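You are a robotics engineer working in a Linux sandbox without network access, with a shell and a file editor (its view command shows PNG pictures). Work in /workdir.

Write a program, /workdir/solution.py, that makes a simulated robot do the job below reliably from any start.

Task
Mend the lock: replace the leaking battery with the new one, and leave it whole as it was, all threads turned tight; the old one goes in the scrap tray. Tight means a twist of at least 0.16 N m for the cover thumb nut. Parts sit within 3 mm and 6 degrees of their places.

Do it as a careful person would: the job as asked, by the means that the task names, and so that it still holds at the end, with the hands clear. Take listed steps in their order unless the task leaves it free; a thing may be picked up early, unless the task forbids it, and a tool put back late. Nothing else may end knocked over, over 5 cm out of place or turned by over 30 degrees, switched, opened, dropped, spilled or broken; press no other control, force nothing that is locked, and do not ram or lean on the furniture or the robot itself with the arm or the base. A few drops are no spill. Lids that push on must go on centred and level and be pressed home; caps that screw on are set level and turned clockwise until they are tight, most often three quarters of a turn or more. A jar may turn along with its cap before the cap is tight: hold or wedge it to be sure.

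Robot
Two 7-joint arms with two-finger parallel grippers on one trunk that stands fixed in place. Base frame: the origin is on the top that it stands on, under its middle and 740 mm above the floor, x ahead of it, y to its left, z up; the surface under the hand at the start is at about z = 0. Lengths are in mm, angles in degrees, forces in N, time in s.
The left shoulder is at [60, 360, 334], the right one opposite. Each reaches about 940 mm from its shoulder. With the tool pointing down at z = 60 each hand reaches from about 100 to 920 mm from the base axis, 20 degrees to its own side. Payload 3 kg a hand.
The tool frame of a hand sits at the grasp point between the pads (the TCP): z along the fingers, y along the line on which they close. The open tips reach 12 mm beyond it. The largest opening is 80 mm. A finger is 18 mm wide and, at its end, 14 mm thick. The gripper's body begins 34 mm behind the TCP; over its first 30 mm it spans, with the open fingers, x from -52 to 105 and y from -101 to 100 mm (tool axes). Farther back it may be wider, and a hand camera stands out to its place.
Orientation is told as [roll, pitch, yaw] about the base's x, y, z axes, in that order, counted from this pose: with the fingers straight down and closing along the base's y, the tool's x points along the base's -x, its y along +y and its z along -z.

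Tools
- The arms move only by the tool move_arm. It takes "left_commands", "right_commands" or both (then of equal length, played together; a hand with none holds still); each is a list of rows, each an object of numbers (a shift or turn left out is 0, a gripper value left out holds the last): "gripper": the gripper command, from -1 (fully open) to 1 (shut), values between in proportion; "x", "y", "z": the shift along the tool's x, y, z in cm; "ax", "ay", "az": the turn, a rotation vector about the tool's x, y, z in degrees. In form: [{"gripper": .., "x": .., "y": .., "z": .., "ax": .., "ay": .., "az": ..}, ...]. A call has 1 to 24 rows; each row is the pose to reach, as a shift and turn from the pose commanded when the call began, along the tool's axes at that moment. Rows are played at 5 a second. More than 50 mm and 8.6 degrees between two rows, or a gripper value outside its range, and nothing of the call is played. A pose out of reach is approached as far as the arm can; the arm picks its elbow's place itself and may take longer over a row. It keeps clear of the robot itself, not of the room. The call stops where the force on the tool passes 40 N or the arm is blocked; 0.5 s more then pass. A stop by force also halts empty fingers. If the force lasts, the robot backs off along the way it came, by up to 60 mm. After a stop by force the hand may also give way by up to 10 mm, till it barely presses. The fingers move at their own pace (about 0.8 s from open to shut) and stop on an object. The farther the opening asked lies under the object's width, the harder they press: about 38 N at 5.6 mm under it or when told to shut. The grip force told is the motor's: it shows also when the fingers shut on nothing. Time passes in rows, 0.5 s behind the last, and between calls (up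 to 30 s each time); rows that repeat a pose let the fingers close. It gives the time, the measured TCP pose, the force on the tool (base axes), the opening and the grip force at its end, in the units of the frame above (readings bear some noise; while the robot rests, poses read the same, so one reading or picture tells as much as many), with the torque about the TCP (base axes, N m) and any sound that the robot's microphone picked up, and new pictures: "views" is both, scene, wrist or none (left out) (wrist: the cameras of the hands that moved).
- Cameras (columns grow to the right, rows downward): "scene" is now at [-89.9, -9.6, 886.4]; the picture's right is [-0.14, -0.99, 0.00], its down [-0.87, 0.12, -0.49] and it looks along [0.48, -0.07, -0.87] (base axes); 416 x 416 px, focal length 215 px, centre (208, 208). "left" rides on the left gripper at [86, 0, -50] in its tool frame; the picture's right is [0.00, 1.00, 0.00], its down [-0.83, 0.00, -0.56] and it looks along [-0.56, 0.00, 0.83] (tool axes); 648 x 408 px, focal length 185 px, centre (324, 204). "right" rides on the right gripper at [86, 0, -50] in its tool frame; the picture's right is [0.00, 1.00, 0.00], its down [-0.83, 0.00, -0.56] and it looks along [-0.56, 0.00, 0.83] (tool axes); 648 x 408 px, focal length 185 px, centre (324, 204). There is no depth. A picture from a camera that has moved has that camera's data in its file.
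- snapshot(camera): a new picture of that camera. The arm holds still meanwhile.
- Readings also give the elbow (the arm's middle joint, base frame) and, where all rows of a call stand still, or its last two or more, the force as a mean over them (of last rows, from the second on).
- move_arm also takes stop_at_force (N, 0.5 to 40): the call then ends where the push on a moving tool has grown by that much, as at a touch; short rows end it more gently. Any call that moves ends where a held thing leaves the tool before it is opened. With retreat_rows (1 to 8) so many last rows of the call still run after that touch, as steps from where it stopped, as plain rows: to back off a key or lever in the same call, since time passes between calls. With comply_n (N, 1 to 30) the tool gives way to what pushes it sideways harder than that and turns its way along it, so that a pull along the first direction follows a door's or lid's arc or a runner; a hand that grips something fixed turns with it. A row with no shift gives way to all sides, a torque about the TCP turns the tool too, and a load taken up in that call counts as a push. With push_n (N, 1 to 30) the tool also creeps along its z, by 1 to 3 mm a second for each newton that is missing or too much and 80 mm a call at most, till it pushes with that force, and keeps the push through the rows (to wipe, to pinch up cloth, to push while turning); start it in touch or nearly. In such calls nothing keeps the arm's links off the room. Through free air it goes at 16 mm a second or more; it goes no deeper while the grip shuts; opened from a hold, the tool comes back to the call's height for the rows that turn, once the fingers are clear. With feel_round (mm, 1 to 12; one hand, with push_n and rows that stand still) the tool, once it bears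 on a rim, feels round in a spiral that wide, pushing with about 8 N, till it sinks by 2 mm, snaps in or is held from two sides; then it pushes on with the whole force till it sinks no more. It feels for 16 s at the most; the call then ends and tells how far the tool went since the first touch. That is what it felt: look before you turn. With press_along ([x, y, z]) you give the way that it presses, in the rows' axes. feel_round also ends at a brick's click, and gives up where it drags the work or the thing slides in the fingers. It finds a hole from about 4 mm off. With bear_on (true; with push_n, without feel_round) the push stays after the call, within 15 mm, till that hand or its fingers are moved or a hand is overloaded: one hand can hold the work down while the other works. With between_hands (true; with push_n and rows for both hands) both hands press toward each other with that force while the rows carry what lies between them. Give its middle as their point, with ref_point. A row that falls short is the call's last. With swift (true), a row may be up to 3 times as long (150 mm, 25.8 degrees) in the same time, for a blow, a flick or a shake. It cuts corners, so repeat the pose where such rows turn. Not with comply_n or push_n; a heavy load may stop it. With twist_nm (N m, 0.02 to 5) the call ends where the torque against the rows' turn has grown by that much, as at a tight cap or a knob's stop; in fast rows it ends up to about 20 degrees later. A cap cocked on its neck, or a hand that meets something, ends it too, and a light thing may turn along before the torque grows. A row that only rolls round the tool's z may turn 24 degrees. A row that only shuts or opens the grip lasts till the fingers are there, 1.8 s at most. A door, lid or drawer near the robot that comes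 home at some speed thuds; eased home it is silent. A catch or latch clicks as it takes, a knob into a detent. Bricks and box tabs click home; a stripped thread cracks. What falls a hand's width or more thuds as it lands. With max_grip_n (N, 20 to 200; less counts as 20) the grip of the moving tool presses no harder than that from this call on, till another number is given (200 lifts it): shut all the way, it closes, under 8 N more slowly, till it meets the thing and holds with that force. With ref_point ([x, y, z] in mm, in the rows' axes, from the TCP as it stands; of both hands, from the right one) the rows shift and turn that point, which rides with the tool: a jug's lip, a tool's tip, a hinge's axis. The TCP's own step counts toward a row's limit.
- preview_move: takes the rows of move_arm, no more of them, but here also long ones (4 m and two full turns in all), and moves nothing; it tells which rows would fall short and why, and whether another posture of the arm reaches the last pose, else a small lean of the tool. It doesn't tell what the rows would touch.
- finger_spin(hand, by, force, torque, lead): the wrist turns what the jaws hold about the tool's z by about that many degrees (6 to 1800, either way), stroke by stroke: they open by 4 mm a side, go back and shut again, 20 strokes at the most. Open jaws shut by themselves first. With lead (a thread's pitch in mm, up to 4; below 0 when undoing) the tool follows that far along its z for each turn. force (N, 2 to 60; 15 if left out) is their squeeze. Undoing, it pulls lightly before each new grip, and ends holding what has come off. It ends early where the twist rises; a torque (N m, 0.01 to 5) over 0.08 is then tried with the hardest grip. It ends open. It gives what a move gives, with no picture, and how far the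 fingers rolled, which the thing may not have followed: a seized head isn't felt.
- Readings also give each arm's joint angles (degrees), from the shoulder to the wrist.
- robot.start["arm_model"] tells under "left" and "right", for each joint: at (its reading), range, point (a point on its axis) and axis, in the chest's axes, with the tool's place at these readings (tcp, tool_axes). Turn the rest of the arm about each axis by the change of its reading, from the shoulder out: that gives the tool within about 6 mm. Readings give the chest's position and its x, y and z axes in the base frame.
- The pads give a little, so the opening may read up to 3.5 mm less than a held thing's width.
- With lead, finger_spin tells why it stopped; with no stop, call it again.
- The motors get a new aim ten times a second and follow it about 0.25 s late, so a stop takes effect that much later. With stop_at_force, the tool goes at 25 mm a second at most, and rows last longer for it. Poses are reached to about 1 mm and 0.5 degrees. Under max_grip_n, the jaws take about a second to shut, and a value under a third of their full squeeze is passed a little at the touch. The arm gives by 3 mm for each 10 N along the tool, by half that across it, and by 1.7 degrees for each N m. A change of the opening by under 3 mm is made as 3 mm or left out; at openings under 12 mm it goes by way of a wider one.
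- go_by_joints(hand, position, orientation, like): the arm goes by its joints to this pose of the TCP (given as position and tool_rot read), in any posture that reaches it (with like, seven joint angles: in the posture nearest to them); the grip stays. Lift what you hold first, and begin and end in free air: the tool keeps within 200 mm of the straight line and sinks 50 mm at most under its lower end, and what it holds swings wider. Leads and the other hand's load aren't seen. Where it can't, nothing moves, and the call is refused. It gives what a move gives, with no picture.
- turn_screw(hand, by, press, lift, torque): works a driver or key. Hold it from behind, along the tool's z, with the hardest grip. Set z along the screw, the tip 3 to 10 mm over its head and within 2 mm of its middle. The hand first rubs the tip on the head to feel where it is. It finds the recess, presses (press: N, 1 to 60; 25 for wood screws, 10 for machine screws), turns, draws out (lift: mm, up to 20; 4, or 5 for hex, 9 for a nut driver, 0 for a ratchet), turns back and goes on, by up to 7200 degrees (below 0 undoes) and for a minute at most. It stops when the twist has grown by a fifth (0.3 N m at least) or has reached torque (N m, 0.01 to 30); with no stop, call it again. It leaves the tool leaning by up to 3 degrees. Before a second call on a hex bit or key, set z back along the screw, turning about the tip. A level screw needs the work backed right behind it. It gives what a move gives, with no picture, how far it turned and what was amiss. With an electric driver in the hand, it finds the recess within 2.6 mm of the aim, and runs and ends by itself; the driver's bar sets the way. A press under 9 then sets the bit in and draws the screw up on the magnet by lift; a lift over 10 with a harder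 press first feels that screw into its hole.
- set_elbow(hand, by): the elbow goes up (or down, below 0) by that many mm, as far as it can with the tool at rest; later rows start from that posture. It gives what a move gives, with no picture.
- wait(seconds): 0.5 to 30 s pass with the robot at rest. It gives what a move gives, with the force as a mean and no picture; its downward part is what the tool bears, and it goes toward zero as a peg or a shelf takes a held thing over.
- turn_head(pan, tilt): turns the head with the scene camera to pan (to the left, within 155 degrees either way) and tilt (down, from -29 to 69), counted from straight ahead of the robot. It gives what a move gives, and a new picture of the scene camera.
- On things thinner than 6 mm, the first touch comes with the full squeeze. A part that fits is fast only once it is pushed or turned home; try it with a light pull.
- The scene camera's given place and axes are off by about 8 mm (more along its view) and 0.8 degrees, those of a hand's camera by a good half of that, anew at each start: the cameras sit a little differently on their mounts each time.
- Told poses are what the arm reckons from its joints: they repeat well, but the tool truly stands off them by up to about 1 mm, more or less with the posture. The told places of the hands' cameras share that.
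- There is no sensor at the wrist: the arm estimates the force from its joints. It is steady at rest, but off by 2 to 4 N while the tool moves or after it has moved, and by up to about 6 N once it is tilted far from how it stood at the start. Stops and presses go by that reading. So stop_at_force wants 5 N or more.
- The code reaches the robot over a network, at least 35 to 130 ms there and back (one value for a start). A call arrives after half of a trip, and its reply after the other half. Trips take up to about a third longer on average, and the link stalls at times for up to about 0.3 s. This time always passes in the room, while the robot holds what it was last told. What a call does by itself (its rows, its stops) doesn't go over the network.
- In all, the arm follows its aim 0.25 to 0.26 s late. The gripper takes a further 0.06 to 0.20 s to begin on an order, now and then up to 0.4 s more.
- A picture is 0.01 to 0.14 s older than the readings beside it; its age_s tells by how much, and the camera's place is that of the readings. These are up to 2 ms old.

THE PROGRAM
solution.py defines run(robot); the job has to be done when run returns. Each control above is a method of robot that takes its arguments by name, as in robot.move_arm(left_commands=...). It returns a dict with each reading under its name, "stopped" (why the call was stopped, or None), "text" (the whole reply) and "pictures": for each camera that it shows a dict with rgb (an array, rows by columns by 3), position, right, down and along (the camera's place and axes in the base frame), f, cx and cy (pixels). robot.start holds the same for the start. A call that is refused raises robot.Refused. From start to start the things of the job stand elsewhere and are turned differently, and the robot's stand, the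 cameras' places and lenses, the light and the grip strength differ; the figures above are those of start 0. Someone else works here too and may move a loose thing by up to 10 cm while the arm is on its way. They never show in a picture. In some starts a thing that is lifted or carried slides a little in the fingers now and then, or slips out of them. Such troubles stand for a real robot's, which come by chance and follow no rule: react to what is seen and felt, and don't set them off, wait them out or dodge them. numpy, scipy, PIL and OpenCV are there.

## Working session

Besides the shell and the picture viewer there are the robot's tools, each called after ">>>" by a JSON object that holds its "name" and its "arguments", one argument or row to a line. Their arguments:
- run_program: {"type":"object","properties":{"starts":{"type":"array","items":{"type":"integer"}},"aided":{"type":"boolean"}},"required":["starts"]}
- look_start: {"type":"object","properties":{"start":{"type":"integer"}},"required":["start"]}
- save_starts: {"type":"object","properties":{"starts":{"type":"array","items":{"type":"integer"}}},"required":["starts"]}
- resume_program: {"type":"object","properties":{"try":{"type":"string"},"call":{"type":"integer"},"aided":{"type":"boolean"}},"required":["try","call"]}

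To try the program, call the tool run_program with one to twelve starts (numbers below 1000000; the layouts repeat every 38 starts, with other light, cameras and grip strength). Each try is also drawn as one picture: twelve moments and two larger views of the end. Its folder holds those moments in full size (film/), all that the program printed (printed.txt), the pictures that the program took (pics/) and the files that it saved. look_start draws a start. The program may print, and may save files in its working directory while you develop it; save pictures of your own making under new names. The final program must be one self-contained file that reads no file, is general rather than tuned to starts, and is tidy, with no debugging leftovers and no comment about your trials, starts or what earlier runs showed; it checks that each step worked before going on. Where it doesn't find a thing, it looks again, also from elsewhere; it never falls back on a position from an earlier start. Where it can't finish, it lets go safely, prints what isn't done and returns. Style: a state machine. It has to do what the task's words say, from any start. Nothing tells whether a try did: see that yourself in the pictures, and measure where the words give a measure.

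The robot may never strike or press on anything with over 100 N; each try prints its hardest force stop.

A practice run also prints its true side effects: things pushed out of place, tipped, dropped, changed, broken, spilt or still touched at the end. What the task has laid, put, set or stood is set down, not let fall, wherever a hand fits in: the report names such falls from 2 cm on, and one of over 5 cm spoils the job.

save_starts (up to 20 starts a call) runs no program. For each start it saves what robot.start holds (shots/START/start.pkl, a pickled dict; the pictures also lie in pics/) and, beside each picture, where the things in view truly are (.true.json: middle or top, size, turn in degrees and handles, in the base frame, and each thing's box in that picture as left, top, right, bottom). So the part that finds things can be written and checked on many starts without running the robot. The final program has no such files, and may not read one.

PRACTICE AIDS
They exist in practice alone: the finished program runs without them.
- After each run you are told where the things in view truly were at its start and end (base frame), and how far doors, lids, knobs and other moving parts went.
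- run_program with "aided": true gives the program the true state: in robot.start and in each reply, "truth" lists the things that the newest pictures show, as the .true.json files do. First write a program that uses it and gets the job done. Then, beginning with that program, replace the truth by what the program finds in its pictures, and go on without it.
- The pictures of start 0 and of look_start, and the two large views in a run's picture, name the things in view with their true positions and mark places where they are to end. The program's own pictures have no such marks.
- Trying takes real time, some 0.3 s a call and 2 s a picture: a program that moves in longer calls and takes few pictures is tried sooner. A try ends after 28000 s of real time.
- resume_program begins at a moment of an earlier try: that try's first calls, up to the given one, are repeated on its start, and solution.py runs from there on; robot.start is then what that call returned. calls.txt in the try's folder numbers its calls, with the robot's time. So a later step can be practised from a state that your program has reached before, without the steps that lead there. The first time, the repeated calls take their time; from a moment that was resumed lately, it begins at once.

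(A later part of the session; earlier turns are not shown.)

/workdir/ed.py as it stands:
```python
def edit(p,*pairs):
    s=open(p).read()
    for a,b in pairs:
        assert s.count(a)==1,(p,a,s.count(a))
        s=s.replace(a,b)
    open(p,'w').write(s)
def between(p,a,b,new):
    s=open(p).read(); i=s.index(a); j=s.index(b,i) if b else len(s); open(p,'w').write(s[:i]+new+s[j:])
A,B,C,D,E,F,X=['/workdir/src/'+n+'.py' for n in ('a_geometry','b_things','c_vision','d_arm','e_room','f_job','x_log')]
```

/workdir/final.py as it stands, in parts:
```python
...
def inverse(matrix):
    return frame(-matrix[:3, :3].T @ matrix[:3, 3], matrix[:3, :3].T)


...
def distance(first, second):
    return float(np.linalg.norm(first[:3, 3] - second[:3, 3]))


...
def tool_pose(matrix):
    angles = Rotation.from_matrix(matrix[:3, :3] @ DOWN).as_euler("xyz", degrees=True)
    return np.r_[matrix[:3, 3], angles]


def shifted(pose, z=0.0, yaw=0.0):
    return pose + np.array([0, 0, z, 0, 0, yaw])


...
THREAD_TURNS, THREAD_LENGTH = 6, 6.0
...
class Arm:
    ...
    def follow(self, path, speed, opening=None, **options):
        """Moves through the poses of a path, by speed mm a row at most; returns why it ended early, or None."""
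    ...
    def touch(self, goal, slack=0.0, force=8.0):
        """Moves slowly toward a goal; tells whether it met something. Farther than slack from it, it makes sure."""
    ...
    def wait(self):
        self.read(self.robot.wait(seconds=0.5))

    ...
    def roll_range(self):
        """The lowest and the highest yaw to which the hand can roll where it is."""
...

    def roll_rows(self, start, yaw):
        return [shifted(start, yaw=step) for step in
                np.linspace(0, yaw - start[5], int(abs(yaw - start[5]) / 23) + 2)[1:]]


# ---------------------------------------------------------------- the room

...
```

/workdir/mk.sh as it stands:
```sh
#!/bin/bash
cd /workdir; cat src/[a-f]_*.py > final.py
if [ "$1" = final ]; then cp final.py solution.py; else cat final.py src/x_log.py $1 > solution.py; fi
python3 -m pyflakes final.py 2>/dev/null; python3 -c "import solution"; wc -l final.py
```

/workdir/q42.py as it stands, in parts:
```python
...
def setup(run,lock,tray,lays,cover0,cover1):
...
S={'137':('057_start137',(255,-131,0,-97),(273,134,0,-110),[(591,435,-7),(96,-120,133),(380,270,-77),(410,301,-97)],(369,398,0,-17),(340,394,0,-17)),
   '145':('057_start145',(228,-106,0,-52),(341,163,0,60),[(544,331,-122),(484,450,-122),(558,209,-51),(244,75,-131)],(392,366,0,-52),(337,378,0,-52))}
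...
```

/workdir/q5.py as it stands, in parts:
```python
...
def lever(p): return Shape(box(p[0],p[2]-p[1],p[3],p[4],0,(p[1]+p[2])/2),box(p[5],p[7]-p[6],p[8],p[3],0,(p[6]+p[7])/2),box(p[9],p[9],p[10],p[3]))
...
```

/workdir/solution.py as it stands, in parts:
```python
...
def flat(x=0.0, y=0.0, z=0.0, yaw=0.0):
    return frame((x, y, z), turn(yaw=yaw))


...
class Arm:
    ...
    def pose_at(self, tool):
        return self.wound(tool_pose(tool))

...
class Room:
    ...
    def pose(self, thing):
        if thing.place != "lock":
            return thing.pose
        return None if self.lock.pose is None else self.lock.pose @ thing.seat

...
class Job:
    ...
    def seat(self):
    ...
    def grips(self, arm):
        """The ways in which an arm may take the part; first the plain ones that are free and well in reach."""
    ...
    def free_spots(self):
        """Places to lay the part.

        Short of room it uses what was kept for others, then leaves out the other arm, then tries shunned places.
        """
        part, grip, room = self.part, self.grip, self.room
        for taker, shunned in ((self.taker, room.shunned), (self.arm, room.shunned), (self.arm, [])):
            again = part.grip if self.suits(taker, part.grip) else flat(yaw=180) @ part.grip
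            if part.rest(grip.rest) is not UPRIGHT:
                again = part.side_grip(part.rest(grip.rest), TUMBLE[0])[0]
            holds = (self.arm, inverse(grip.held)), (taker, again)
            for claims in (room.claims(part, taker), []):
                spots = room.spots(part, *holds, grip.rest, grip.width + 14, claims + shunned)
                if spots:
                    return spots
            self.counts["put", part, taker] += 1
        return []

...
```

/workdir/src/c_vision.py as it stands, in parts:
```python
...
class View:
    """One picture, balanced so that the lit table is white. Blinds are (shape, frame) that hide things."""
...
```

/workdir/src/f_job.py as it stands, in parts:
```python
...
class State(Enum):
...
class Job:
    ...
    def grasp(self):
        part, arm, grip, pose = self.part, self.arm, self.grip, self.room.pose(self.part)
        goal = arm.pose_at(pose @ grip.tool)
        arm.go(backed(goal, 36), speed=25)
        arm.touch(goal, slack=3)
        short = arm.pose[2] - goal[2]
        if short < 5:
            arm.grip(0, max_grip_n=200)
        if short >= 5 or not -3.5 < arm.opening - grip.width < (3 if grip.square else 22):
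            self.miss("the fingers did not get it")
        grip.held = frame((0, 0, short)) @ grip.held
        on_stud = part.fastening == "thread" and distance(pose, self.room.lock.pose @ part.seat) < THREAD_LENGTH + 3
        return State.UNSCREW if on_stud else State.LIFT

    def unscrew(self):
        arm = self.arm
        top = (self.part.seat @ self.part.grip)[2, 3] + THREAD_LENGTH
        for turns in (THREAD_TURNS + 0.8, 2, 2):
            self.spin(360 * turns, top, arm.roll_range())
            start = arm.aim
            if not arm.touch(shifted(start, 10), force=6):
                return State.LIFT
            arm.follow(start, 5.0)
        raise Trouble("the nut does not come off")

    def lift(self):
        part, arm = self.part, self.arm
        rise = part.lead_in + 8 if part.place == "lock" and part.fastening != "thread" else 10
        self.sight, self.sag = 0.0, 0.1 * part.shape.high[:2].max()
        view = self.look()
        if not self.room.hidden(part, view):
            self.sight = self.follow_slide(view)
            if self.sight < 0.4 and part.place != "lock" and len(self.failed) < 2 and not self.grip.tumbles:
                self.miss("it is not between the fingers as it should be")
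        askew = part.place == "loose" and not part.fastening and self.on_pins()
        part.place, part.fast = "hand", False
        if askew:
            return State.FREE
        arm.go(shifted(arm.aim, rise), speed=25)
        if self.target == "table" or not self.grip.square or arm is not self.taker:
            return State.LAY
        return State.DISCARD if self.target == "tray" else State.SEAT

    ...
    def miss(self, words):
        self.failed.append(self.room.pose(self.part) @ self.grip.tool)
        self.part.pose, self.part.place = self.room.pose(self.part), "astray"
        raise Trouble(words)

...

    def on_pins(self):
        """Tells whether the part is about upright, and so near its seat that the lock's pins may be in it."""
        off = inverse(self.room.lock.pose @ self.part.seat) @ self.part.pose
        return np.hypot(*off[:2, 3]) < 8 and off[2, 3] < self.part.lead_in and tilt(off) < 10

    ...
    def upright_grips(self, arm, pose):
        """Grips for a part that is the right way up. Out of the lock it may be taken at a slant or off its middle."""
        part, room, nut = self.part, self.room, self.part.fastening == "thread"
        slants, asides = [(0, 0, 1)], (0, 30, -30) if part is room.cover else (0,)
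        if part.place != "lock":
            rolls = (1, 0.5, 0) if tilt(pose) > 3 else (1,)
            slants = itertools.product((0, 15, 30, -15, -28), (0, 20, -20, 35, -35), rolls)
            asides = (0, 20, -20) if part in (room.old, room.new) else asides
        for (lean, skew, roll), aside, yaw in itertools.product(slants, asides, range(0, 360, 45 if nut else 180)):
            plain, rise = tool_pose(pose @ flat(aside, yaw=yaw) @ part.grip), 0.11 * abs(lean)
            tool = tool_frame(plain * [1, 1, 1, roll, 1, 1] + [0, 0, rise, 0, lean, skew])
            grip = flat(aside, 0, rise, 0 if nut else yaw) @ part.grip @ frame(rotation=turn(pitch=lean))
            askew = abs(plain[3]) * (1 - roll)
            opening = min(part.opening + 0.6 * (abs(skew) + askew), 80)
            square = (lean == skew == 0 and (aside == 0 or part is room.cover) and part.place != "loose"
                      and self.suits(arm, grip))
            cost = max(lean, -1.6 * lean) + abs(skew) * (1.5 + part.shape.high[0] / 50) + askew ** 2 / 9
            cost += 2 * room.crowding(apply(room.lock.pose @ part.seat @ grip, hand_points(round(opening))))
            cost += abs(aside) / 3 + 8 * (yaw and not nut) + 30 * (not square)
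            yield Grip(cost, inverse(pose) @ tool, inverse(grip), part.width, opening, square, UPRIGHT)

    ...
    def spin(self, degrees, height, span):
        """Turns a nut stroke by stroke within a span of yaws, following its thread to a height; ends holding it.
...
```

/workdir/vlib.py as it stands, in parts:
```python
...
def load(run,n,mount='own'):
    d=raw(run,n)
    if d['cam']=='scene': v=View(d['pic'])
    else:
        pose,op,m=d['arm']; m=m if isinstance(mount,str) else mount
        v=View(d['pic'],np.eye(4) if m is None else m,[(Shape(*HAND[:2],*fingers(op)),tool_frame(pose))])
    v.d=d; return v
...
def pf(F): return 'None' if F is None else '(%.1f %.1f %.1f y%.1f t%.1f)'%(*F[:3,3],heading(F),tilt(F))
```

View /workdir/v/a.png

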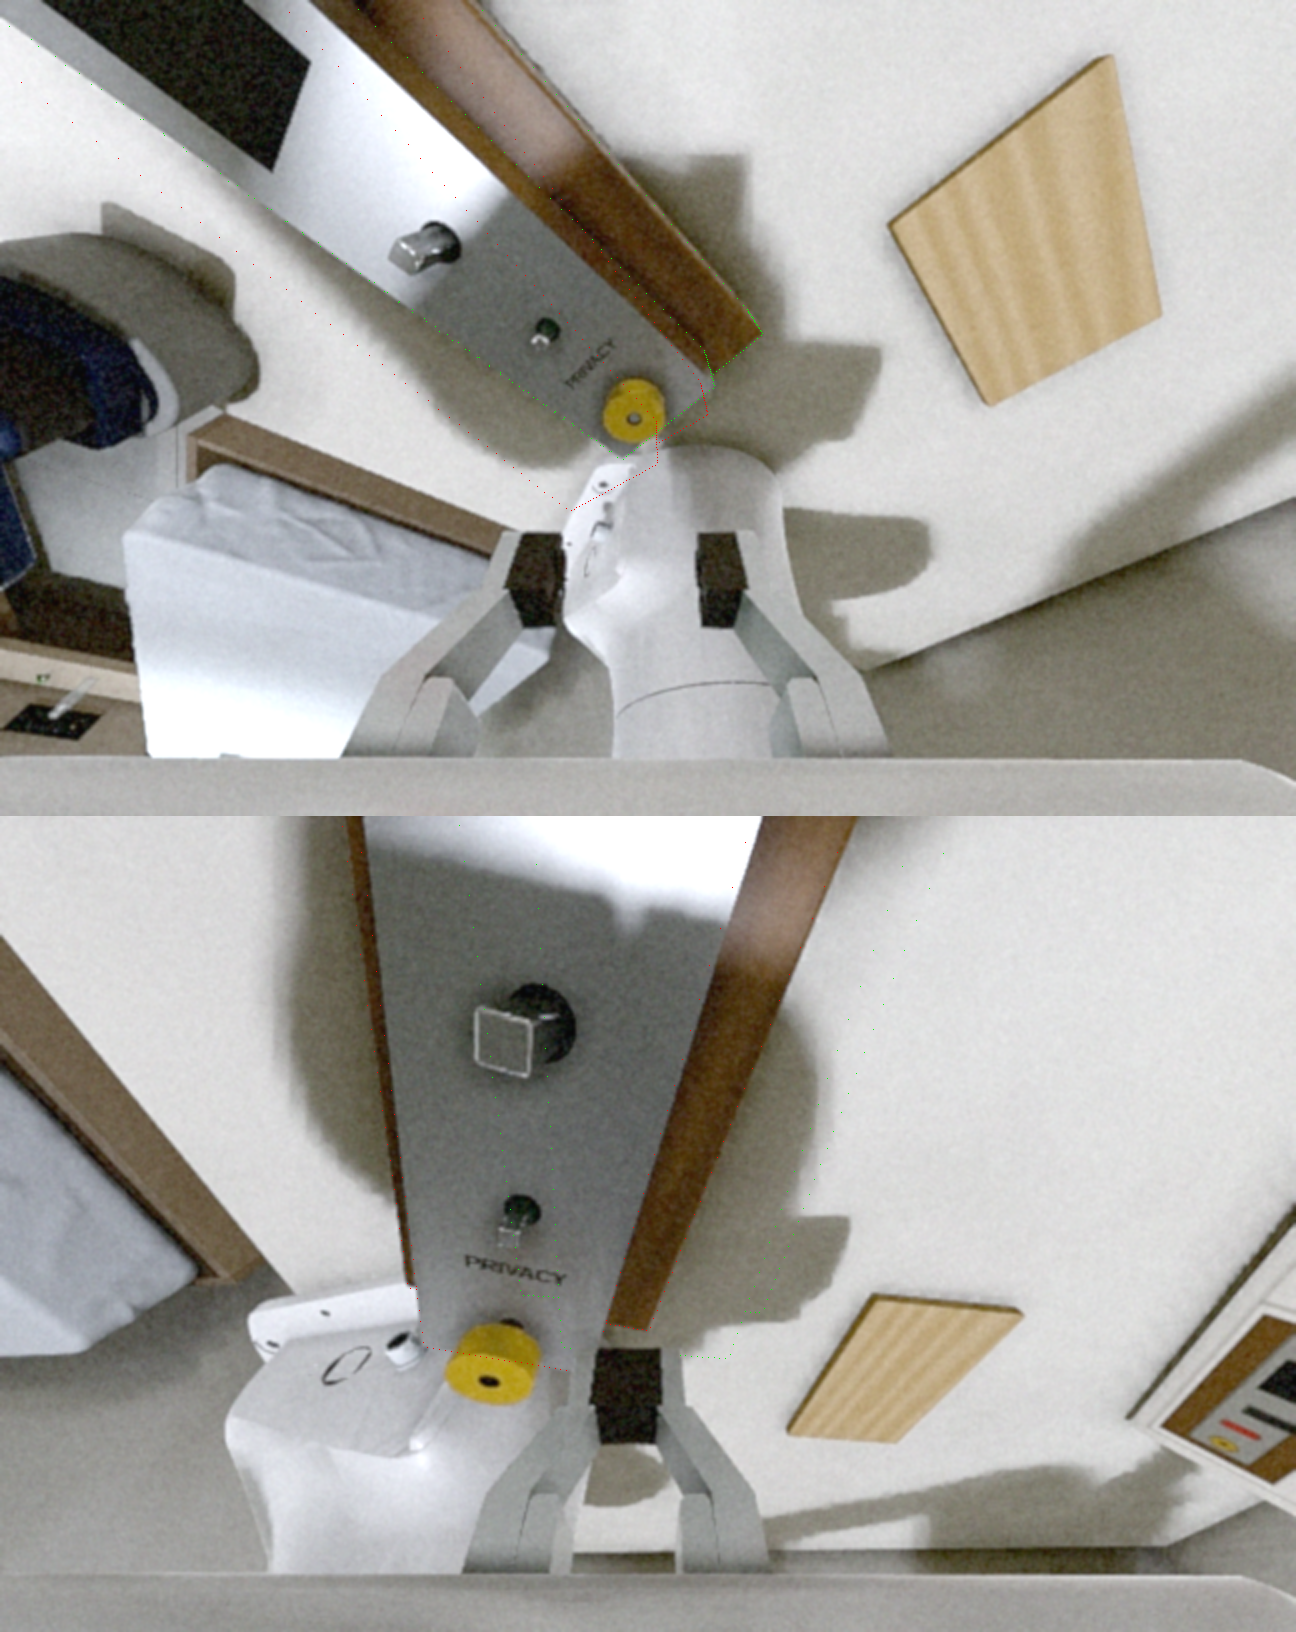

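```bash
cd /workdir; python3 - <<'E'
from ed import *
edit(D,("""    def roll_rows(self, start, yaw):
        return [shifted(start, yaw=step) for step in
                np.linspace(0, yaw - start[5], int(abs(yaw - start[5]) / 23) + 2)[1:]]
""","""    def roll_rows(self, start, yaw):
        \"\"\"Rows that roll the hand to a yaw. Short strokes are slower, for in cramped places the elbow swings too.\"\"\"
        stroke = yaw - start[5]
        count = int(abs(stroke) / (23 if abs(stroke) > 90 else 13)) + 1
        return [shifted(start, yaw=stroke * (row + 1) / count) for row in range(count)]
"""))
between(F,"    def unscrew(self):","    def lift(self):",'''    def unscrew(self):
        """Turns the nut until a light pull lifts it. In a slanted grip it can only be pulled."""
        part, arm = self.part, self.arm
        top = (part.seat @ part.grip)[2, 3] + THREAD_LENGTH
        for turns in (THREAD_TURNS + 0.8, 2, 2):
            if np.abs(arm.aim[3:5]).max() < 10:
                self.spin(360 * turns, top, arm.roll_range())
            arm.wait()
            if arm.opening < 0.6 * part.width:
                self.miss("it is no longer between the fingers")
            start = arm.aim
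            if not arm.touch(shifted(start, 10), force=6):
                return State.LIFT
            arm.follow(start, 5.0)
        self.miss("it does not come off")

''')
edit(F,("""        on_stud = part.fastening == "thread" and distance(pose, self.room.lock.pose @ part.seat) < THREAD_LENGTH + 3
        return State.UNSCREW if on_stud else State.LIFT
""","""        return State.UNSCREW if self.on_stud(pose) else State.LIFT
"""),
("""    def on_pins(self):
""","""    def on_stud(self, pose):
        \"\"\"Tells whether the part, at a frame, is a nut that may be on its thread.\"\"\"
        part = self.part
        return part.fastening == "thread" and distance(pose, self.room.lock.pose @ part.seat) < THREAD_LENGTH + 3

    def on_pins(self):
"""),
("""            cost += abs(aside) / 3 + 8 * (yaw and not nut) + 30 * (not square)
""","""            cost += abs(aside) / 3 + 8 * (yaw and not nut) + 30 * max(self.counts["lays", part], 1) * (not square)
            cost += 150 * (self.on_stud(pose) and (lean, skew) != (0, 0))
"""))
E
diff old/src_057/f_job.py src/f_job.py; diff old/src_057/e_room.py src/e_room.py; grep -n "counts\[\"lays\|\"lays\"" src/f_job.py
```

```text
142,143c142
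<         on_stud = part.fastening == "thread" and distance(pose, self.room.lock.pose @ part.seat) < THREAD_LENGTH + 3
<         return State.UNSCREW if on_stud else State.LIFT
---
>         return State.UNSCREW if self.on_stud(pose) else State.LIFT
146,147c145,147
<         arm = self.arm
<         top = (self.part.seat @ self.part.grip)[2, 3] + THREAD_LENGTH
---
>         """Turns the nut until a light pull lifts it. In a slanted grip it can only be pulled."""
>         part, arm = self.part, self.arm
>         top = (part.seat @ part.grip)[2, 3] + THREAD_LENGTH
149c149,153
<             self.spin(360 * turns, top, arm.roll_range())
---
>             if np.abs(arm.aim[3:5]).max() < 10:
>                 self.spin(360 * turns, top, arm.roll_range())
>             arm.wait()
>             if arm.opening < 0.6 * part.width:
>                 self.miss("it is no longer between the fingers")
154c158
<         raise Trouble("the nut does not come off")
---
>         self.miss("it does not come off")
306a311,315
>     def on_stud(self, pose):
>         """Tells whether the part, at a frame, is a nut that may be on its thread."""
>         part = self.part
>         return part.fastening == "thread" and distance(pose, self.room.lock.pose @ part.seat) < THREAD_LENGTH + 3
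> 
432c441,442
<             cost += abs(aside) / 3 + 8 * (yaw and not nut) + 30 * (not square)
---
>             cost += abs(aside) / 3 + 8 * (yaw and not nut) + 30 * max(self.counts["lays", part], 1) * (not square)
>             cost += 150 * (self.on_stud(pose) and (lean, skew) != (0, 0))
475c485,488
<         """Places to lay the part. Short of room it uses what was kept for others, or leaves out the other arm."""
---
>         """Places to lay the part.
> 
>         Short of room it uses what was kept for others, then leaves out the other arm, then tries shunned places.
>         """
477c490
<         for taker in (self.taker, self.arm):
---
>         for taker, shunned in ((self.taker, room.shunned), (self.arm, room.shunned), (self.arm, [])):
482,483c495,496
<             for claims in (room.claims(part, taker), ()):
<                 spots = room.spots(part, *holds, grip.rest, grip.width + 14, claims)
---
>             for claims in (room.claims(part, taker), []):
>                 spots = room.spots(part, *holds, grip.rest, grip.width + 14, claims + shunned)
268d267
<                 self.shunned.append((thing.shape, thing.pose))
345c344,345
<             claims += [(self.cover, spot) for spot in self.spots(self.cover, *[(arm, self.cover.grip)] * 2)[:1]]
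---
>             spots = self.spots(self.cover, *[(arm, self.cover.grip)] * 2, claims=self.shunned)
>             claims += [(self.cover, spot) for spot in spots[:1]]
352c352,354
<         solids = [*self.solids(part), *self.shunned, *claims]
---
>         solids = [*self.solids(part), *claims]
>         solids += [(thing.shape, pose) for thing in (self.tray, *self.parts) if thing.place == "astray"
>                    for pose in thing.misses[-1:]]
191:        self.count(("lays", part), 30)
441:            cost += abs(aside) / 3 + 8 * (yaw and not nut) + 30 * max(self.counts["lays", part], 1) * (not square)
```

```bash
cd /workdir; python3 - <<'E'
from ed import *
edit(F,("""            self.counts["put", part, taker] += 1
        return []""","""            self.counts["put", part, taker] += taker is not self.arm
        return []"""))
E
./mk.sh final; awk 'length>120' solution.py; grep -nE "truth|pickle|RESUME|debug|open\(" solution.py; python3 q42.py | grep -E "free|shunned"; python3 - <<'E'
from q42 import *
job=setup(*S['137']); room=job.room; arm=job.arm
# nut loose on its stud, in the cramped place
room.lock.pose=flat(151,-127,0,-108); nut=room.nuts[0]; room.cover.place='lock'
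nut.place,nut.pose='loose',room.lock.pose@nut.seat@flat(z=6); job.part,job.target=nut,'table'
for g in job.grips(arm)[:15]: print('c%.0f'%g.cost,np.round(arm.pose_at(nut.pose@g.tool)).astype(int).tolist())
for s in (0.0,10,65,90,91,225,-225,-65): r=arm.roll_rows(np.zeros(6),s); print(s,len(r),r[0][5],r[-1][5])
# astray thing's former place
job=setup(*S['137']); room=job.room; room.lever.misses=(room.lever.pose,); room.lever.place='astray'
job.grip=job.grips(job.arm)[0]; room.cover.place='hand'; print([pf(s) for s in job.free_spots()[:2]])
E
cp solution.py old/solution_059.py; cp -r src old/src_059
```

```text
1805 final.py
free ['(395.0 390.0 0.0 y-17.0 t0.0)', '(410.0 390.0 0.0 y-17.0 t0.0)', '(410.0 375.0 0.0 y-17.0 t0.0)', '(395.0 375.0 0.0 y3.0 t0.0)'] 0.4809997081756592
shunned ['(395.0 390.0 0.0 y-17.0 t0.0)', '(410.0 390.0 0.0 y-17.0 t0.0)', '(410.0 375.0 0.0 y-17.0 t0.0)', '(395.0 375.0 0.0 y3.0 t0.0)']
free ['(395.0 345.0 0.0 y-52.0 t0.0)', '(410.0 345.0 0.0 y-52.0 t0.0)', '(410.0 330.0 0.0 y-52.0 t0.0)', '(395.0 345.0 0.0 y-32.0 t0.0)'] 0.5499193668365479
shunned ['(395.0 345.0 0.0 y-52.0 t0.0)', '(410.0 345.0 0.0 y-52.0 t0.0)', '(410.0 330.0 0.0 y-52.0 t0.0)', '(395.0 345.0 0.0 y-32.0 t0.0)']
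tray (256.0 144.0 0.0 y67.3 t0.0) leaflet (543.8 -22.1 -0.0 y-76.0 t0.0)
c111 [115, -237, 93, 0, 0, -108]
c132 [115, -237, 93, 0, 0, -153]
c165 [115, -237, 93, 0, 0, -243]
c175 [115, -237, 93, 0, 0, -63]
c214 [115, -237, 93, 0, 0, -198]
c216 [115, -237, 93, 0, 0, -18]
c226 [115, -237, 96, 0, -28, -108]
c230 [115, -237, 95, 0, -15, -108]
c231 [115, -237, 96, 0, -28, -153]
c249 [115, -237, 95, 0, -15, -153]
c260 [115, -237, 96, 0, -28, -128]
c260 [115, -237, 96, 0, -28, -133]
c262 [115, -237, 96, 0, -28, -88]
c262 [115, -237, 96, 0, -28, -83]
c268 [115, -237, 95, 0, -15, -128]
0.0 1 0.0 0.0
10 1 10.0 10.0
65 6 10.833333333333334 65.0
90 7 12.857142857142858 90.0
91 4 22.75 91.0
225 10 22.5 225.0
-225 10 -22.5 -225.0
-65 6 -10.833333333333334 -65.0
tray (256.0 144.0 0.0 y67.3 t0.0) leaflet (543.8 -22.1 -0.0 y-76.0 t0.0)
['(395.0 390.0 0.0 y-17.0 t0.0)', '(410.0 390.0 0.0 y-17.0 t0.0)']
```

>>> {"name": "run_program", "arguments": {
  "starts": [137,145,149,150,151,152,153,154,155,156,157,158]
}}

```text
start 137: the program ran to its end; ended at 1161 s after 719 calls; force stops 0; side effects: none; picture: runs/059_start137/film.png
truly, at the start (base frame, mm): door lock middle [255.0, -131.0, 48.0], turned -97.0 degrees; new battery middle [325.0, -346.0, 15.0], turned -145.0 degrees; lock cover middle [255.0, -131.0, 55.0], turned -97.0 degrees; door lever middle [303.0, -163.0, 95.0], turned -97.0 degrees; lock scrap top [273.0, 134.0, 4.0], turned -109.0 degrees; leaflet middle [563.0, -46.0, 133.0], turned -77.0 degrees; parts board middle [288.0, -395.0, 4.0], turned -63.0 degrees; scrap tray middle [273.0, 134.0, 15.0], turned -109.0 degrees
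truly, at the end (base frame, mm): door lock middle [255.0, -131.0, 48.0], turned -97.0 degrees; lock cover middle [255.0, -131.0, 55.0], turned -96.0 degrees; cover thumb nut middle [269.0, -16.0, 80.0], turned -111.0 degrees; cover thumb nut middle [241.0, -246.0, 80.0], turned 105.0 degrees; thumb turn middle [247.0, -200.0, 85.0], turned -97.0 degrees; door lever middle [303.0, -162.0, 95.0], turned -96.0 degrees; leaking battery middle [272.0, 134.0, 13.0], turned 71.0 degrees; lock scrap top [273.0, 134.0, 4.0], turned -109.0 degrees
REACH (cover): the cover is not where it should be
SEAT (near nut): it slipped out of the fingers
LAY (near nut): it slipped out of the fingers
The lock is whole with its new battery, and the old one lies in the scrap tray.

start 145: the program ran to its end; ended at 818 s after 508 calls; force stops 0; side effects: none; picture: runs/059_start145/film.png
truly, at the start (base frame, mm): door lock middle [228.0, -105.0, 48.0], turned -51.0 degrees; new battery middle [251.0, -456.0, 16.0], turned -31.0 degrees; lock cover middle [228.0, -105.0, 55.0], turned -51.0 degrees; door lever middle [284.0, -93.0, 95.0], turned -51.0 degrees; lock scrap top [345.0, 171.0, 4.0], turned -119.0 degrees; leaflet middle [546.0, -171.0, 133.0], turned -81.0 degrees; parts board middle [311.0, -399.0, 4.0], turned -104.0 degrees; scrap tray middle [345.0, 171.0, 15.0], turned -119.0 degrees
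truly, at the end (base frame, mm): door lock middle [228.0, -103.0, 48.0], turned -52.0 degrees; lock cover middle [229.0, -103.0, 55.0], turned -52.0 degrees; cover thumb nut middle [157.0, -11.0, 80.0], turned -169.0 degrees; cover thumb nut middle [299.0, -194.0, 80.0], turned -100.0 degrees; thumb turn middle [271.0, -158.0, 85.0], turned -52.0 degrees; door lever middle [285.0, -91.0, 95.0], turned -52.0 degrees; leaking battery middle [339.0, 160.0, 13.0], turned 61.0 degrees; lock scrap top [345.0, 171.0, 4.0], turned -119.0 degrees; leaflet middle [546.0, -171.0, 133.0], turned -81.0 degrees
The lock is whole with its new battery, and the old one lies in the scrap tray.

start 149: the program ran to its end; ended at 1690 s after 638 calls; force stops 0; side effects: none; picture: runs/059_start149/film.png
truly, at the start (base frame, mm): door lock middle [273.0, -104.0, 48.0], turned -92.0 degrees; new battery middle [339.0, -428.0, 17.0], turned 79.0 degrees; lock cover middle [273.0, -104.0, 55.0], turned -92.0 degrees; door lever middle [324.0, -132.0, 95.0], turned -92.0 degrees; lock scrap top [328.0, 164.0, 4.0], turned -106.0 degrees; leaflet middle [555.0, -144.0, 133.0], turned -81.0 degrees; parts board middle [319.0, -398.0, 4.0], turned -111.0 degrees; scrap tray middle [328.0, 164.0, 15.0], turned -106.0 degrees
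truly, at the end (base frame, mm): door lock middle [273.0, -104.0, 48.0], turned -92.0 degrees; new battery middle [397.0, 407.0, 9.0], turned 59.0 degrees; battery clamp middle [439.0, 254.0, 5.0], turned 8.0 degrees; lock cover middle [517.0, 314.0, 18.0], turned -92.0 degrees; cover thumb nut middle [381.0, 271.0, 7.0], turned -151.0 degrees; thumb turn middle [607.0, 451.0, 11.0], turned 107.0 degrees; door lever middle [107.0, -101.0, 21.0], turned -12.0 degrees; leaking battery middle [275.0, -56.0, 50.0], turned -92.0 degrees; lock scrap top [328.0, 164.0, 4.0], turned -106.0 degrees; leaflet middle [555.0, -144.0, 133.0], turned -81.0 degrees
REACH (old battery): the old battery is not where it should be
The job is not done. The old battery is not in the scrap tray, the new one is not in the lock. Not fitted or not fast: lever, thumb turn, far nut, near nut, cover, clamp.

start 150: the program ran to its end; ended at 839 s after 509 calls; force stops 0; side effects: none; picture: runs/059_start150/film.png
truly, at the start (base frame, mm): door lock middle [231.0, -171.0, 48.0], turned -73.0 degrees; new battery middle [246.0, -502.0, 17.0], turned -32.0 degrees; lock cover middle [231.0, -171.0, 55.0], turned -73.0 degrees; cover thumb nut middle [264.0, -282.0, 80.0], turned -73.0 degrees; thumb turn middle [251.0, -238.0, 85.0], turned -73.0 degrees; door lever middle [288.0, -181.0, 95.0], turned -73.0 degrees; lock scrap top [282.0, 108.0, 4.0], turned -81.0 degrees; parts board middle [247.0, -473.0, 4.0], turned -98.0 degrees; leaflet middle [539.0, -272.0, 133.0], turned -90.0 degrees; scrap tray middle [282.0, 108.0, 15.0], turned -81.0 degrees
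truly, at the end (base frame, mm): door lock middle [231.0, -170.0, 48.0], turned -73.0 degrees; lock cover middle [232.0, -170.0, 55.0], turned -73.0 degrees; cover thumb nut middle [198.0, -59.0, 80.0], turned -153.0 degrees; cover thumb nut middle [264.0, -281.0, 80.0], turned -150.0 degrees; thumb turn middle [251.0, -237.0, 85.0], turned -74.0 degrees; door lever middle [288.0, -180.0, 95.0], turned -73.0 degrees; leaking battery middle [282.0, 109.0, 13.0], turned -81.0 degrees; lock scrap top [282.0, 108.0, 4.0], turned -81.0 degrees; leaflet middle [539.0, -272.0, 133.0], turned -90.0 degrees
The lock is whole with its new battery, and the old one lies in the scrap tray.

start 151: the program ran to its end; ended at 842 s after 504 calls; force stops 0; side effects: none; picture: runs/059_start151/film.png
truly, at the start (base frame, mm): door lock middle [311.0, -65.0, 48.0], turned -125.0 degrees; new battery middle [298.0, -304.0, 17.0], turned 88.0 degrees; lock cover middle [311.0, -65.0, 55.0], turned -125.0 degrees; cover thumb nut middle [377.0, 31.0, 80.0], turned -125.0 degrees; door lever middle [338.0, -115.0, 95.0], turned -125.0 degrees; lock scrap top [306.0, 225.0, 4.0], turned -81.0 degrees; leaflet middle [594.0, -41.0, 133.0], turned -81.0 degrees; parts board middle [308.0, -343.0, 4.0], turned -86.0 degrees; scrap tray middle [306.0, 225.0, 15.0], turned -81.0 degrees
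truly, at the end (base frame, mm): door lock middle [310.0, -64.0, 48.0], turned -125.0 degrees; lock cover middle [310.0, -64.0, 55.0], turned -125.0 degrees; cover thumb nut middle [376.0, 32.0, 80.0], turned 154.0 degrees; cover thumb nut middle [244.0, -159.0, 80.0], turned 163.0 degrees; thumb turn middle [270.0, -121.0, 85.0], turned -125.0 degrees; door lever middle [337.0, -115.0, 95.0], turned -125.0 degrees; leaking battery middle [305.0, 224.0, 13.0], turned 99.0 degrees; lock scrap top [306.0, 225.0, 4.0], turned -81.0 degrees
The lock is whole with its new battery, and the old one lies in the scrap tray.

start 152: the program ran to its end; ended at 839 s after 497 calls; force stops 0; side effects: none; picture: runs/059_start152/film.png
truly, at the start (base frame, mm): door lock middle [356.0, -110.0, 48.0], turned -103.0 degrees; new battery middle [264.0, -368.0, 17.0], turned -15.0 degrees; lock cover middle [356.0, -110.0, 55.0], turned -103.0 degrees; door lever middle [401.0, -147.0, 95.0], turned -103.0 degrees; lock scrap top [337.0, 192.0, 4.0], turned -77.0 degrees; leaflet middle [605.0, -238.0, 133.0], turned -97.0 degrees; scrap tray middle [337.0, 192.0, 15.0], turned -77.0 degrees; parts board middle [265.0, -415.0, 4.0], turned -110.0 degrees
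truly, at the end (base frame, mm): door lock middle [357.0, -109.0, 48.0], turned -103.0 degrees; lock cover middle [357.0, -110.0, 55.0], turned -103.0 degrees; cover thumb nut middle [382.0, 4.0, 80.0], turned 177.0 degrees; cover thumb nut middle [331.0, -222.0, 80.0], turned 179.0 degrees; thumb turn middle [342.0, -177.0, 85.0], turned -102.0 degrees; door lever middle [402.0, -146.0, 95.0], turned -103.0 degrees; leaking battery middle [339.0, 192.0, 13.0], turned -77.0 degrees; lock scrap top [337.0, 192.0, 4.0], turned -77.0 degrees; leaflet middle [605.0, -238.0, 133.0], turned -97.0 degrees
The lock is whole with its new battery, and the old one lies in the scrap tray.

start 153: the program ran to its end; ended at 1133 s after 1022 calls; force stops 0; side effects: none; picture: runs/059_start153/film.png
truly, at the start (base frame, mm): door lock middle [353.0, -73.0, 48.0], turned -90.0 degrees; new battery middle [296.0, -363.0, 17.0], turned -56.0 degrees; lock cover middle [353.0, -73.0, 55.0], turned -90.0 degrees; door lever middle [405.0, -98.0, 95.0], turned -90.0 degrees; lock scrap top [298.0, 197.0, 4.0], turned -62.0 degrees; leaflet middle [597.0, -54.0, 133.0], turned -90.0 degrees
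truly, at the end (base frame, mm): door lock middle [354.0, -72.0, 48.0], turned -90.0 degrees; new battery middle [354.0, -24.0, 50.0], turned -90.0 degrees; battery clamp middle [98.0, -254.0, 5.0], turned -114.0 degrees; lock cover middle [399.0, 330.0, 18.0], turned -70.0 degrees; cover thumb nut middle [171.0, -136.0, 7.0], turned -131.0 degrees; cover thumb nut middle [171.0, -61.0, 7.0], turned -111.0 degrees; thumb turn middle [184.0, 45.0, 11.0], turned -90.0 degrees; door lever middle [584.0, 348.0, 21.0], turned -50.0 degrees; leaking battery middle [298.0, 195.0, 13.0], turned -62.0 degrees; lock scrap top [298.0, 197.0, 4.0], turned -62.0 degrees
GRASP (clamp): the fingers did not get it
The job is not done. The old battery is in the scrap tray, the new one is in the lock. Not fitted or not fast: lever, thumb turn, far nut, near nut, cover, clamp.

start 154: the program ran to its end; ended at 842 s after 511 calls; force stops 0; side effects: none; picture: runs/059_start154/film.png
truly, at the start (base frame, mm): door lock middle [266.0, -70.0, 48.0], turned -134.0 degrees; new battery middle [263.0, -371.0, 17.0], turned 29.0 degrees; lock cover middle [266.0, -70.0, 55.0], turned -134.0 degrees; door lever middle [285.0, -124.0, 95.0], turned -134.0 degrees; lock scrap top [268.0, 229.0, 4.0], turned -74.0 degrees; leaflet middle [535.0, -187.0, 133.0], turned -91.0 degrees; parts board middle [283.0, -327.0, 4.0], turned -121.0 degrees
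truly, at the end (base frame, mm): door lock middle [266.0, -68.0, 48.0], turned -135.0 degrees; lock cover middle [266.0, -68.0, 55.0], turned -134.0 degrees; cover thumb nut middle [347.0, 15.0, 80.0], turned 157.0 degrees; cover thumb nut middle [184.0, -151.0, 80.0], turned 155.0 degrees; thumb turn middle [217.0, -118.0, 85.0], turned -135.0 degrees; door lever middle [284.0, -123.0, 95.0], turned -135.0 degrees; leaking battery middle [268.0, 228.0, 13.0], turned 106.0 degrees; lock scrap top [268.0, 229.0, 4.0], turned -74.0 degrees; leaflet middle [535.0, -187.0, 133.0], turned -91.0 degrees
The lock is whole with its new battery, and the old one lies in the scrap tray.

start 155: the program ran to its end; ended at 299 s after 232 calls; force stops 0; side effects: lock lever is still touched; picture: runs/059_start155/film.png
truly, at the start (base frame, mm): door lock middle [271.0, -90.0, 48.0], turned -140.0 degrees; new battery middle [322.0, -431.0, 17.0], turned 97.0 degrees; lock cover middle [271.0, -90.0, 55.0], turned -140.0 degrees; cover thumb nut middle [360.0, -15.0, 80.0], turned -140.0 degrees; door lever middle [285.0, -146.0, 95.0], turned -140.0 degrees; lock scrap top [340.0, 191.0, 4.0], turned -67.0 degrees; leaflet middle [580.0, -114.0, 133.0], turned -91.0 degrees; scrap tray middle [340.0, 191.0, 15.0], turned -67.0 degrees; parts board middle [340.0, -363.0, 4.0], turned -86.0 degrees
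truly, at the end (base frame, mm): door lock middle [271.0, -90.0, 48.0], turned -140.0 degrees; lock cover middle [271.0, -90.0, 55.0], turned -140.0 degrees; cover thumb nut middle [360.0, -15.0, 80.0], turned -140.0 degrees; door lever middle [201.0, -1.0, 42.0], turned -80.0 degrees; lock scrap top [340.0, 191.0, 4.0], turned -67.0 degrees; scrap tray middle [340.0, 191.0, 15.0], turned -67.0 degrees; parts board middle [340.0, -363.0, 4.0], turned -86.0 degrees; leaflet middle [580.0, -114.0, 133.0], turned -91.0 degrees
LAY (lever): the left arm stopped: out of reach
RECOVER (lever): it found no way there; nothing moved
RECOVER (lever): it found no way there; nothing moved
RECOVER (lever): it found no way there; nothing moved
RECOVER (lever): it found no way there; nothing moved
RECOVER (lever): it found no way there; nothing moved
RECOVER (lever): it found no way there; nothing moved
RECOVER (lever): it found no way there; nothing moved
RECOVER (lever): it found no way there; nothing moved
RECOVER (lever): it found no way there; nothing moved
RECOVER (lever): it found no way there; nothing moved
RECOVER (lever): it found no way there; nothing moved
RECOVER (lever): it found no way there; nothing moved
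The job is not done. The old battery is not in the scrap tray, the new one is not in the lock. Not fitted or not fast: lever.
GIVE_UP (lever): the left arm stopped: out of reach

start 156: the program ran to its end; ended at 839 s after 511 calls; force stops 0; side effects: none; picture: runs/059_start156/film.png
truly, at the start (base frame, mm): door lock middle [296.0, -113.0, 48.0], turned -92.0 degrees; new battery middle [267.0, -433.0, 17.0], turned 4.0 degrees; lock cover middle [296.0, -113.0, 55.0], turned -92.0 degrees; door lever middle [347.0, -141.0, 95.0], turned -92.0 degrees; lock scrap top [307.0, 170.0, 4.0], turned -98.0 degrees; leaflet middle [572.0, -121.0, 133.0], turned -93.0 degrees; scrap tray middle [307.0, 170.0, 15.0], turned -98.0 degrees; parts board middle [281.0, -387.0, 4.0], turned -79.0 degrees
truly, at the end (base frame, mm): door lock middle [296.0, -111.0, 48.0], turned -92.0 degrees; lock cover middle [297.0, -111.0, 55.0], turned -92.0 degrees; cover thumb nut middle [300.0, 5.0, 80.0], turned -109.0 degrees; cover thumb nut middle [292.0, -227.0, 80.0], turned -127.0 degrees; thumb turn middle [294.0, -181.0, 85.0], turned -92.0 degrees; door lever middle [347.0, -138.0, 95.0], turned -91.0 degrees; leaking battery middle [308.0, 169.0, 13.0], turned -98.0 degrees; lock scrap top [307.0, 170.0, 4.0], turned -98.0 degrees
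The lock is whole with its new battery, and the old one lies in the scrap tray.

start 157: the program ran to its end; ended at 898 s after 554 calls; force stops 0; side effects: none; picture: runs/059_start157/film.png
truly, at the start (base frame, mm): door lock middle [248.0, -140.0, 48.0], turned -98.0 degrees; new battery middle [293.0, -424.0, 17.0], turned 111.0 degrees; lock cover middle [248.0, -140.0, 55.0], turned -98.0 degrees; door lever middle [295.0, -173.0, 95.0], turned -98.0 degrees; lock scrap top [319.0, 145.0, 4.0], turned -59.0 degrees; leaflet middle [575.0, -74.0, 133.0], turned -103.0 degrees; parts board middle [284.0, -475.0, 4.0], turned -88.0 degrees; scrap tray middle [319.0, 145.0, 15.0], turned -59.0 degrees
truly, at the end (base frame, mm): door lock middle [246.0, -137.0, 48.0], turned -98.0 degrees; lock cover middle [245.0, -136.0, 55.0], turned -98.0 degrees; cover thumb nut middle [262.0, -22.0, 80.0], turned -169.0 degrees; cover thumb nut middle [229.0, -252.0, 80.0], turned 145.0 degrees; thumb turn middle [236.0, -206.0, 85.0], turned -99.0 degrees; door lever middle [293.0, -170.0, 95.0], turned -98.0 degrees; leaking battery middle [319.0, 146.0, 13.0], turned -59.0 degrees; lock scrap top [319.0, 145.0, 4.0], turned -59.0 degrees
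LAY (new battery): it slipped out of the fingers
The lock is whole with its new battery, and the old one lies in the scrap tray.

start 158: the program ran to its end; ended at 849 s after 511 calls; force stops 0; side effects: none; picture: runs/059_start158/film.png
truly, at the start (base frame, mm): door lock middle [289.0, -100.0, 48.0], turned -39.0 degrees; new battery middle [313.0, -455.0, 13.0], turned 155.0 degrees; lock cover middle [289.0, -100.0, 55.0], turned -39.0 degrees; cover thumb nut middle [379.0, -173.0, 80.0], turned -39.0 degrees; thumb turn middle [343.0, -144.0, 85.0], turned -39.0 degrees; door lever middle [341.0, -76.0, 95.0], turned -39.0 degrees; lock scrap top [310.0, 178.0, 4.0], turned -117.0 degrees; leaflet middle [582.0, -111.0, 133.0], turned -87.0 degrees; parts board middle [341.0, -372.0, 4.0], turned -115.0 degrees; scrap tray middle [310.0, 178.0, 15.0], turned -117.0 degrees
truly, at the end (base frame, mm): door lock middle [289.0, -97.0, 48.0], turned -40.0 degrees; lock cover middle [288.0, -97.0, 55.0], turned -40.0 degrees; cover thumb nut middle [200.0, -23.0, 80.0], turned -111.0 degrees; cover thumb nut middle [377.0, -172.0, 80.0], turned -119.0 degrees; thumb turn middle [342.0, -142.0, 85.0], turned -40.0 degrees; door lever middle [342.0, -74.0, 95.0], turned -40.0 degrees; leaking battery middle [309.0, 176.0, 13.0], turned 63.0 degrees; lock scrap top [310.0, 178.0, 4.0], turned -117.0 degrees; parts board middle [341.0, -372.0, 4.0], turned -115.0 degrees
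The lock is whole with its new battery, and the old one lies in the scrap tray.
```

```bash
cd /workdir; python3 - <<'E'
from q41 import *
for run,a,b in (('059_start149',36,56),('059_start153',38,75),('059_start155',8,40)):
    print(run)
    for f in sorted(glob.glob(f'runs/{run}/pics/*.json'),key=lambda f:int(os.path.basename(f).split('_')[0]))[a:b]:
        n=os.path.basename(f)[:-5]
        if 'scene' in n: continue
        p=json.load(open(f)); p['rgb']=np.zeros((408,648,3),np.uint8)+100
        print(n,np.round(tool_pose(View(p).camera@inverse(CM))).astype(int).tolist(),end='; ')
    print()
E
sed -n 60,135p runs/059_start155/calls.txt | awk '{printf "%s:%s:%s ", $1,$2,substr($4,1,4)}'; echo; tail -12 runs/059_start155/calls.txt; grep -n "^def agreement" -B2 -A22 src/c_vision.py; grep -n "^class Crust" -A22 src/c_vision.py
```

```text
059_start149
253_left [273, -104, 138, 0, 0, -92]; 257_left [272, -106, 68, 0, 0, -92]; 263_left [515, 312, 77, 0, 0, -92]; 269_left [514, 312, 101, 0, 0, -92]; 273_left [273, -83, 142, 0, 0, -92]; 277_left [273, -84, 72, 0, 0, -92]; 282_left [440, 254, 62, 0, 0, 8]; 288_left [441, 254, 84, 0, 0, 8]; 292_left [274, -58, 128, 0, 0, -92]; 299_left [272, -163, 171, 0, 0, -13]; 303_left [273, -102, 215, 0, 0, -115]; 308_left [273, -42, 180, 0, 0, 153]; 311_left [275, 5, 140, 0, 0, 156]; 315_left [274, -54, 176, 0, 0, -113]; 319_left [275, -115, 130, 0, 0, -11]; 323_left [274, -116, 250, 0, 0, -11]; 327_left [274, -54, 296, 0, 0, -113]; 331_left [275, 6, 260, 0, 0, 156]; 335_left [273, 6, 140, 0, 0, 156]; 339_left [272, -54, 176, 0, 0, -113]; 
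059_start153
264_left [395, 328, 76, 0, 0, -70]; 270_left [395, 328, 101, 0, 0, -70]; 274_left [352, -51, 143, 0, 0, -90]; 278_left [353, -51, 73, 0, 0, -90]; 285_left [153, -194, 61, 0, 0, -110]; 291_left [153, -194, 84, 0, 0, -110]; 300_right [354, -26, 127, 0, 0, 90]; 305_right [353, -23, 57, 0, 0, 90]; 310_right [297, 197, 65, 0, 0, 118]; 315_right [297, 196, 91, 0, 0, 118]; 327_left [499, 449, 86, 0, 0, 4]; 331_left [499, 449, 16, 0, 0, 4]; 337_left [351, -22, 78, 0, 0, -90]; 343_left [351, -22, 127, 0, 0, -90]; 348_left [153, -195, 84, 0, 0, -110]; 358_left [353, -132, 170, 0, 0, -4]; 362_left [352, -71, 215, 0, 0, -106]; 367_left [354, -11, 180, 0, 0, 163]; 371_left [200, -134, 140, 0, 0, 141]; 375_left [199, -194, 175, 0, 0, -126]; 379_left [200, -256, 131, 0, 0, -22]; 471_left [248, -314, 131, 0, 0, -19]; 477_left [298, -253, 176, 0, 0, -119]; 481_left [200, -192, 141, 0, 0, 139]; 513_left [249, -315, 130, 0, 0, -20]; 519_left [299, -254, 176, 0, 0, -119]; 524_left [201, -193, 140, 0, 0, 139]; 555_left [249, -315, 130, 0, 0, -20]; 562_left [299, -255, 175, 0, 0, -119]; 566_left [201, -194, 139, 0, 0, 139]; 591_left [250, -315, 130, 0, 0, -19]; 597_left [299, -254, 175, 0, 0, -119]; 601_left [200, -194, 140, 0, 0, 139]; 627_left [249, -315, 131, 0, 0, -19]; 632_left [249, -253, 175, 0, 0, -123]; 636_left [200, -193, 140, 0, 0, 139]; 661_left [248, -315, 131, 0, 0, -19]; 
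059_start155
030_left [363, 186, 176, 0, 0, -80]; 035_left [326, 126, 130, 0, 0, 14]; 047_right [272, -29, 171, 0, 0, 2]; 051_right [283, -88, 216, 0, 0, 100]; 056_right [340, -148, 180, 0, 0, -178]; 061_right [389, -479, 139, 0, 0, 125]; 065_right [405, -420, 175, 0, 0, 40]; 070_right [409, -360, 166, 0, 0, -55]; 084_left [320, -392, 93, 1, 15, 96]; 089_left [320, -410, 26, 1, 15, 96]; 100_left [400, 448, 64, 0, 15, -3]; 106_left [419, 447, 86, 0, 15, -3]; 112_left [252, -104, 169, 0, 0, 130]; 117_left [251, -104, 99, 0, 0, 130]; 123_left [140, 32, 70, 0, 0, -170]; 
60:70.1:snap 61:73.7:prev 62:76.5:move 63:78.5:go_b 64:80.6:go_b 65:80.8:prev 66:80.9:prev 67:85.7:move 68:90.4:move 69:91.5:wait 70:92.3:move 71:92.4:snap 72:93.6:move 73:96.2:move 74:97.6:move 75:97.6:snap 76:98.9:move 77:100.4:prev 78:100.6:prev 79:104.5:move 80:108.5:move 81:112.4:move 82:113.5:wait 83:114.2:move 84:114.2:snap 85:115.5:move 86:118.8:move 87:120.0:move 88:121.5:move 89:121.5:snap 90:121.7:prev 91:121.9:prev 92:126.0:move 93:130.2:move 94:130.2:snap 95:131.7:move 96:134.3:move 97:135.4:move 98:135.4:snap 99:136.9:move 100:138.2:prev 101:138.3:prev 102:141.9:move 103:142.0:snap 104:143.0:move 105:146.1:move 106:147.2:wait 107:148.5:move 108:151.1:move 109:152.6:move 110:154.2:move 111:155.8:move 112:156.9:wait 113:158.2:move 114:161.1:move 115:162.7:move 116:164.3:move 117:165.9:move 118:167.0:wait 119:168.3:move 120:171.2:move 121:172.8:move 122:174.4:move 123:176.0:move 124:177.0:wait 125:178.4:move 126:181.3:move 127:182.9:move 128:184.5:move 129:186.1:move 130:187.1:wait 131:188.5:move 132:191.4:move 133:193.0:move 134:194.6:move 135:196.1:move 
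173 259.1 s move_arm
174 262.0 s move_arm
175 263.6 s move_arm
176 265.2 s move_arm
177 266.8 s move_arm
178 271.5 s move_arm
179 276.3 s move_arm
180 281.0 s move_arm
181 285.8 s move_arm
182 290.5 s move_arm
183 295.2 s move_arm
184 298.5 s move_arm
127-
128-
129:def agreement(views, looks, pose):
130-    """The share of the visible outlines that lies on edges of the pictures; sides and ends count alike."""
131-    hits, ends = [], []
132-    for view, (shape, _) in itertools.product(views, looks):
133-        rim, pixels, normals = view.outline(shape, pose)
134-        hits += list(np.abs(view.offsets(pixels, normals, None, 3)) < 1.1)
135-        ends += list(np.abs(shape.tangents[rim, 0]) < 0.7)
136-    hits, ends, share = np.array(hits, bool), np.array(ends, bool), sum(hits) / max(len(hits), 12)
137-    return np.sqrt(np.prod([(hits[group].sum() + 4 * share) / (group.sum() + 4) for group in (ends, ~ends)]))
138-
139-
140-def rounds_for(looks, reaches):
141-    """Rounds that close in, by colour where there is one, and end on the edges."""
142-    coloured, plain = [look for look in looks if look[1]], [(shape, None) for shape, _ in looks]
143-    return [(reach, coloured or plain) for reach in reaches] + [(2, plain), (1.5, plain)]
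144-
145-
146-def refine(views, looks, pose, doubt, reaches=(8, 4, 2), **more):
147-    """Fits a frame by colour and by edges alone; returns the better of the two."""
148-    plain = [(shape, None) for shape, _ in looks]
149-    poses = [fit(views, rounds, pose, doubt, **more)[0]
150-             for rounds in (rounds_for(looks, reaches), [(reach, plain) for reach in (4, 2, 1.5)])]
151-    return max(poses, key=lambda pose: agreement(views, looks, pose))
201:class Crust:
202-    """The grey top of the leaking battery, known by its white label and the pale crust at the other end."""
203-    colour = "drab"
204-    points = top = lattice(np.linspace(-45, 45, 12), (-10, -6, 0, 6, 10), [16.3])
205-
206-    def score(self, view, points, seen):
207-        """How far the brightness follows that pattern, beyond what chance gives."""
208-        (x, y, _), values, total = self.top.T, view.sample(view.brightness, points), 0
209-        pattern = np.exp(-np.minimum(((x + 20) / 26) ** 8 + (y / 3.5) ** 2, ((x - 28) / 14) ** 2 + (y / 8) ** 2))
210-        for end in (seen & (x < 6), seen & (x > 6)):
211-            first, second = (each - average(each, end)[..., None] for each in (values, pattern))
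212-            total += average(first * second, end) / np.sqrt(average(first ** 2, end) * average(second ** 2, end) + 1e-4)
213-        return (total / 2 - 0.2) * ramp(average(view.sample(view.mask(self.colour), points), seen), 0, 0.3)
214-
215-
216-def likeness(views, marks, poses):
217-    """For frames close to the first one: how well the marks that are visible show."""
218-    scores = []
219-    for mark, view in itertools.product(marks, views):
220-        points = mark.points @ poses[:, :3, :3].transpose(0, 2, 1) + poses[:, None, :3, 3]
221-        seen = view.shows(points[0])
222-        scores.append((mark.score(view, points, seen), seen[:len(mark.top)].mean()))
223-    return average(*map(np.transpose, zip(*scores)))
```

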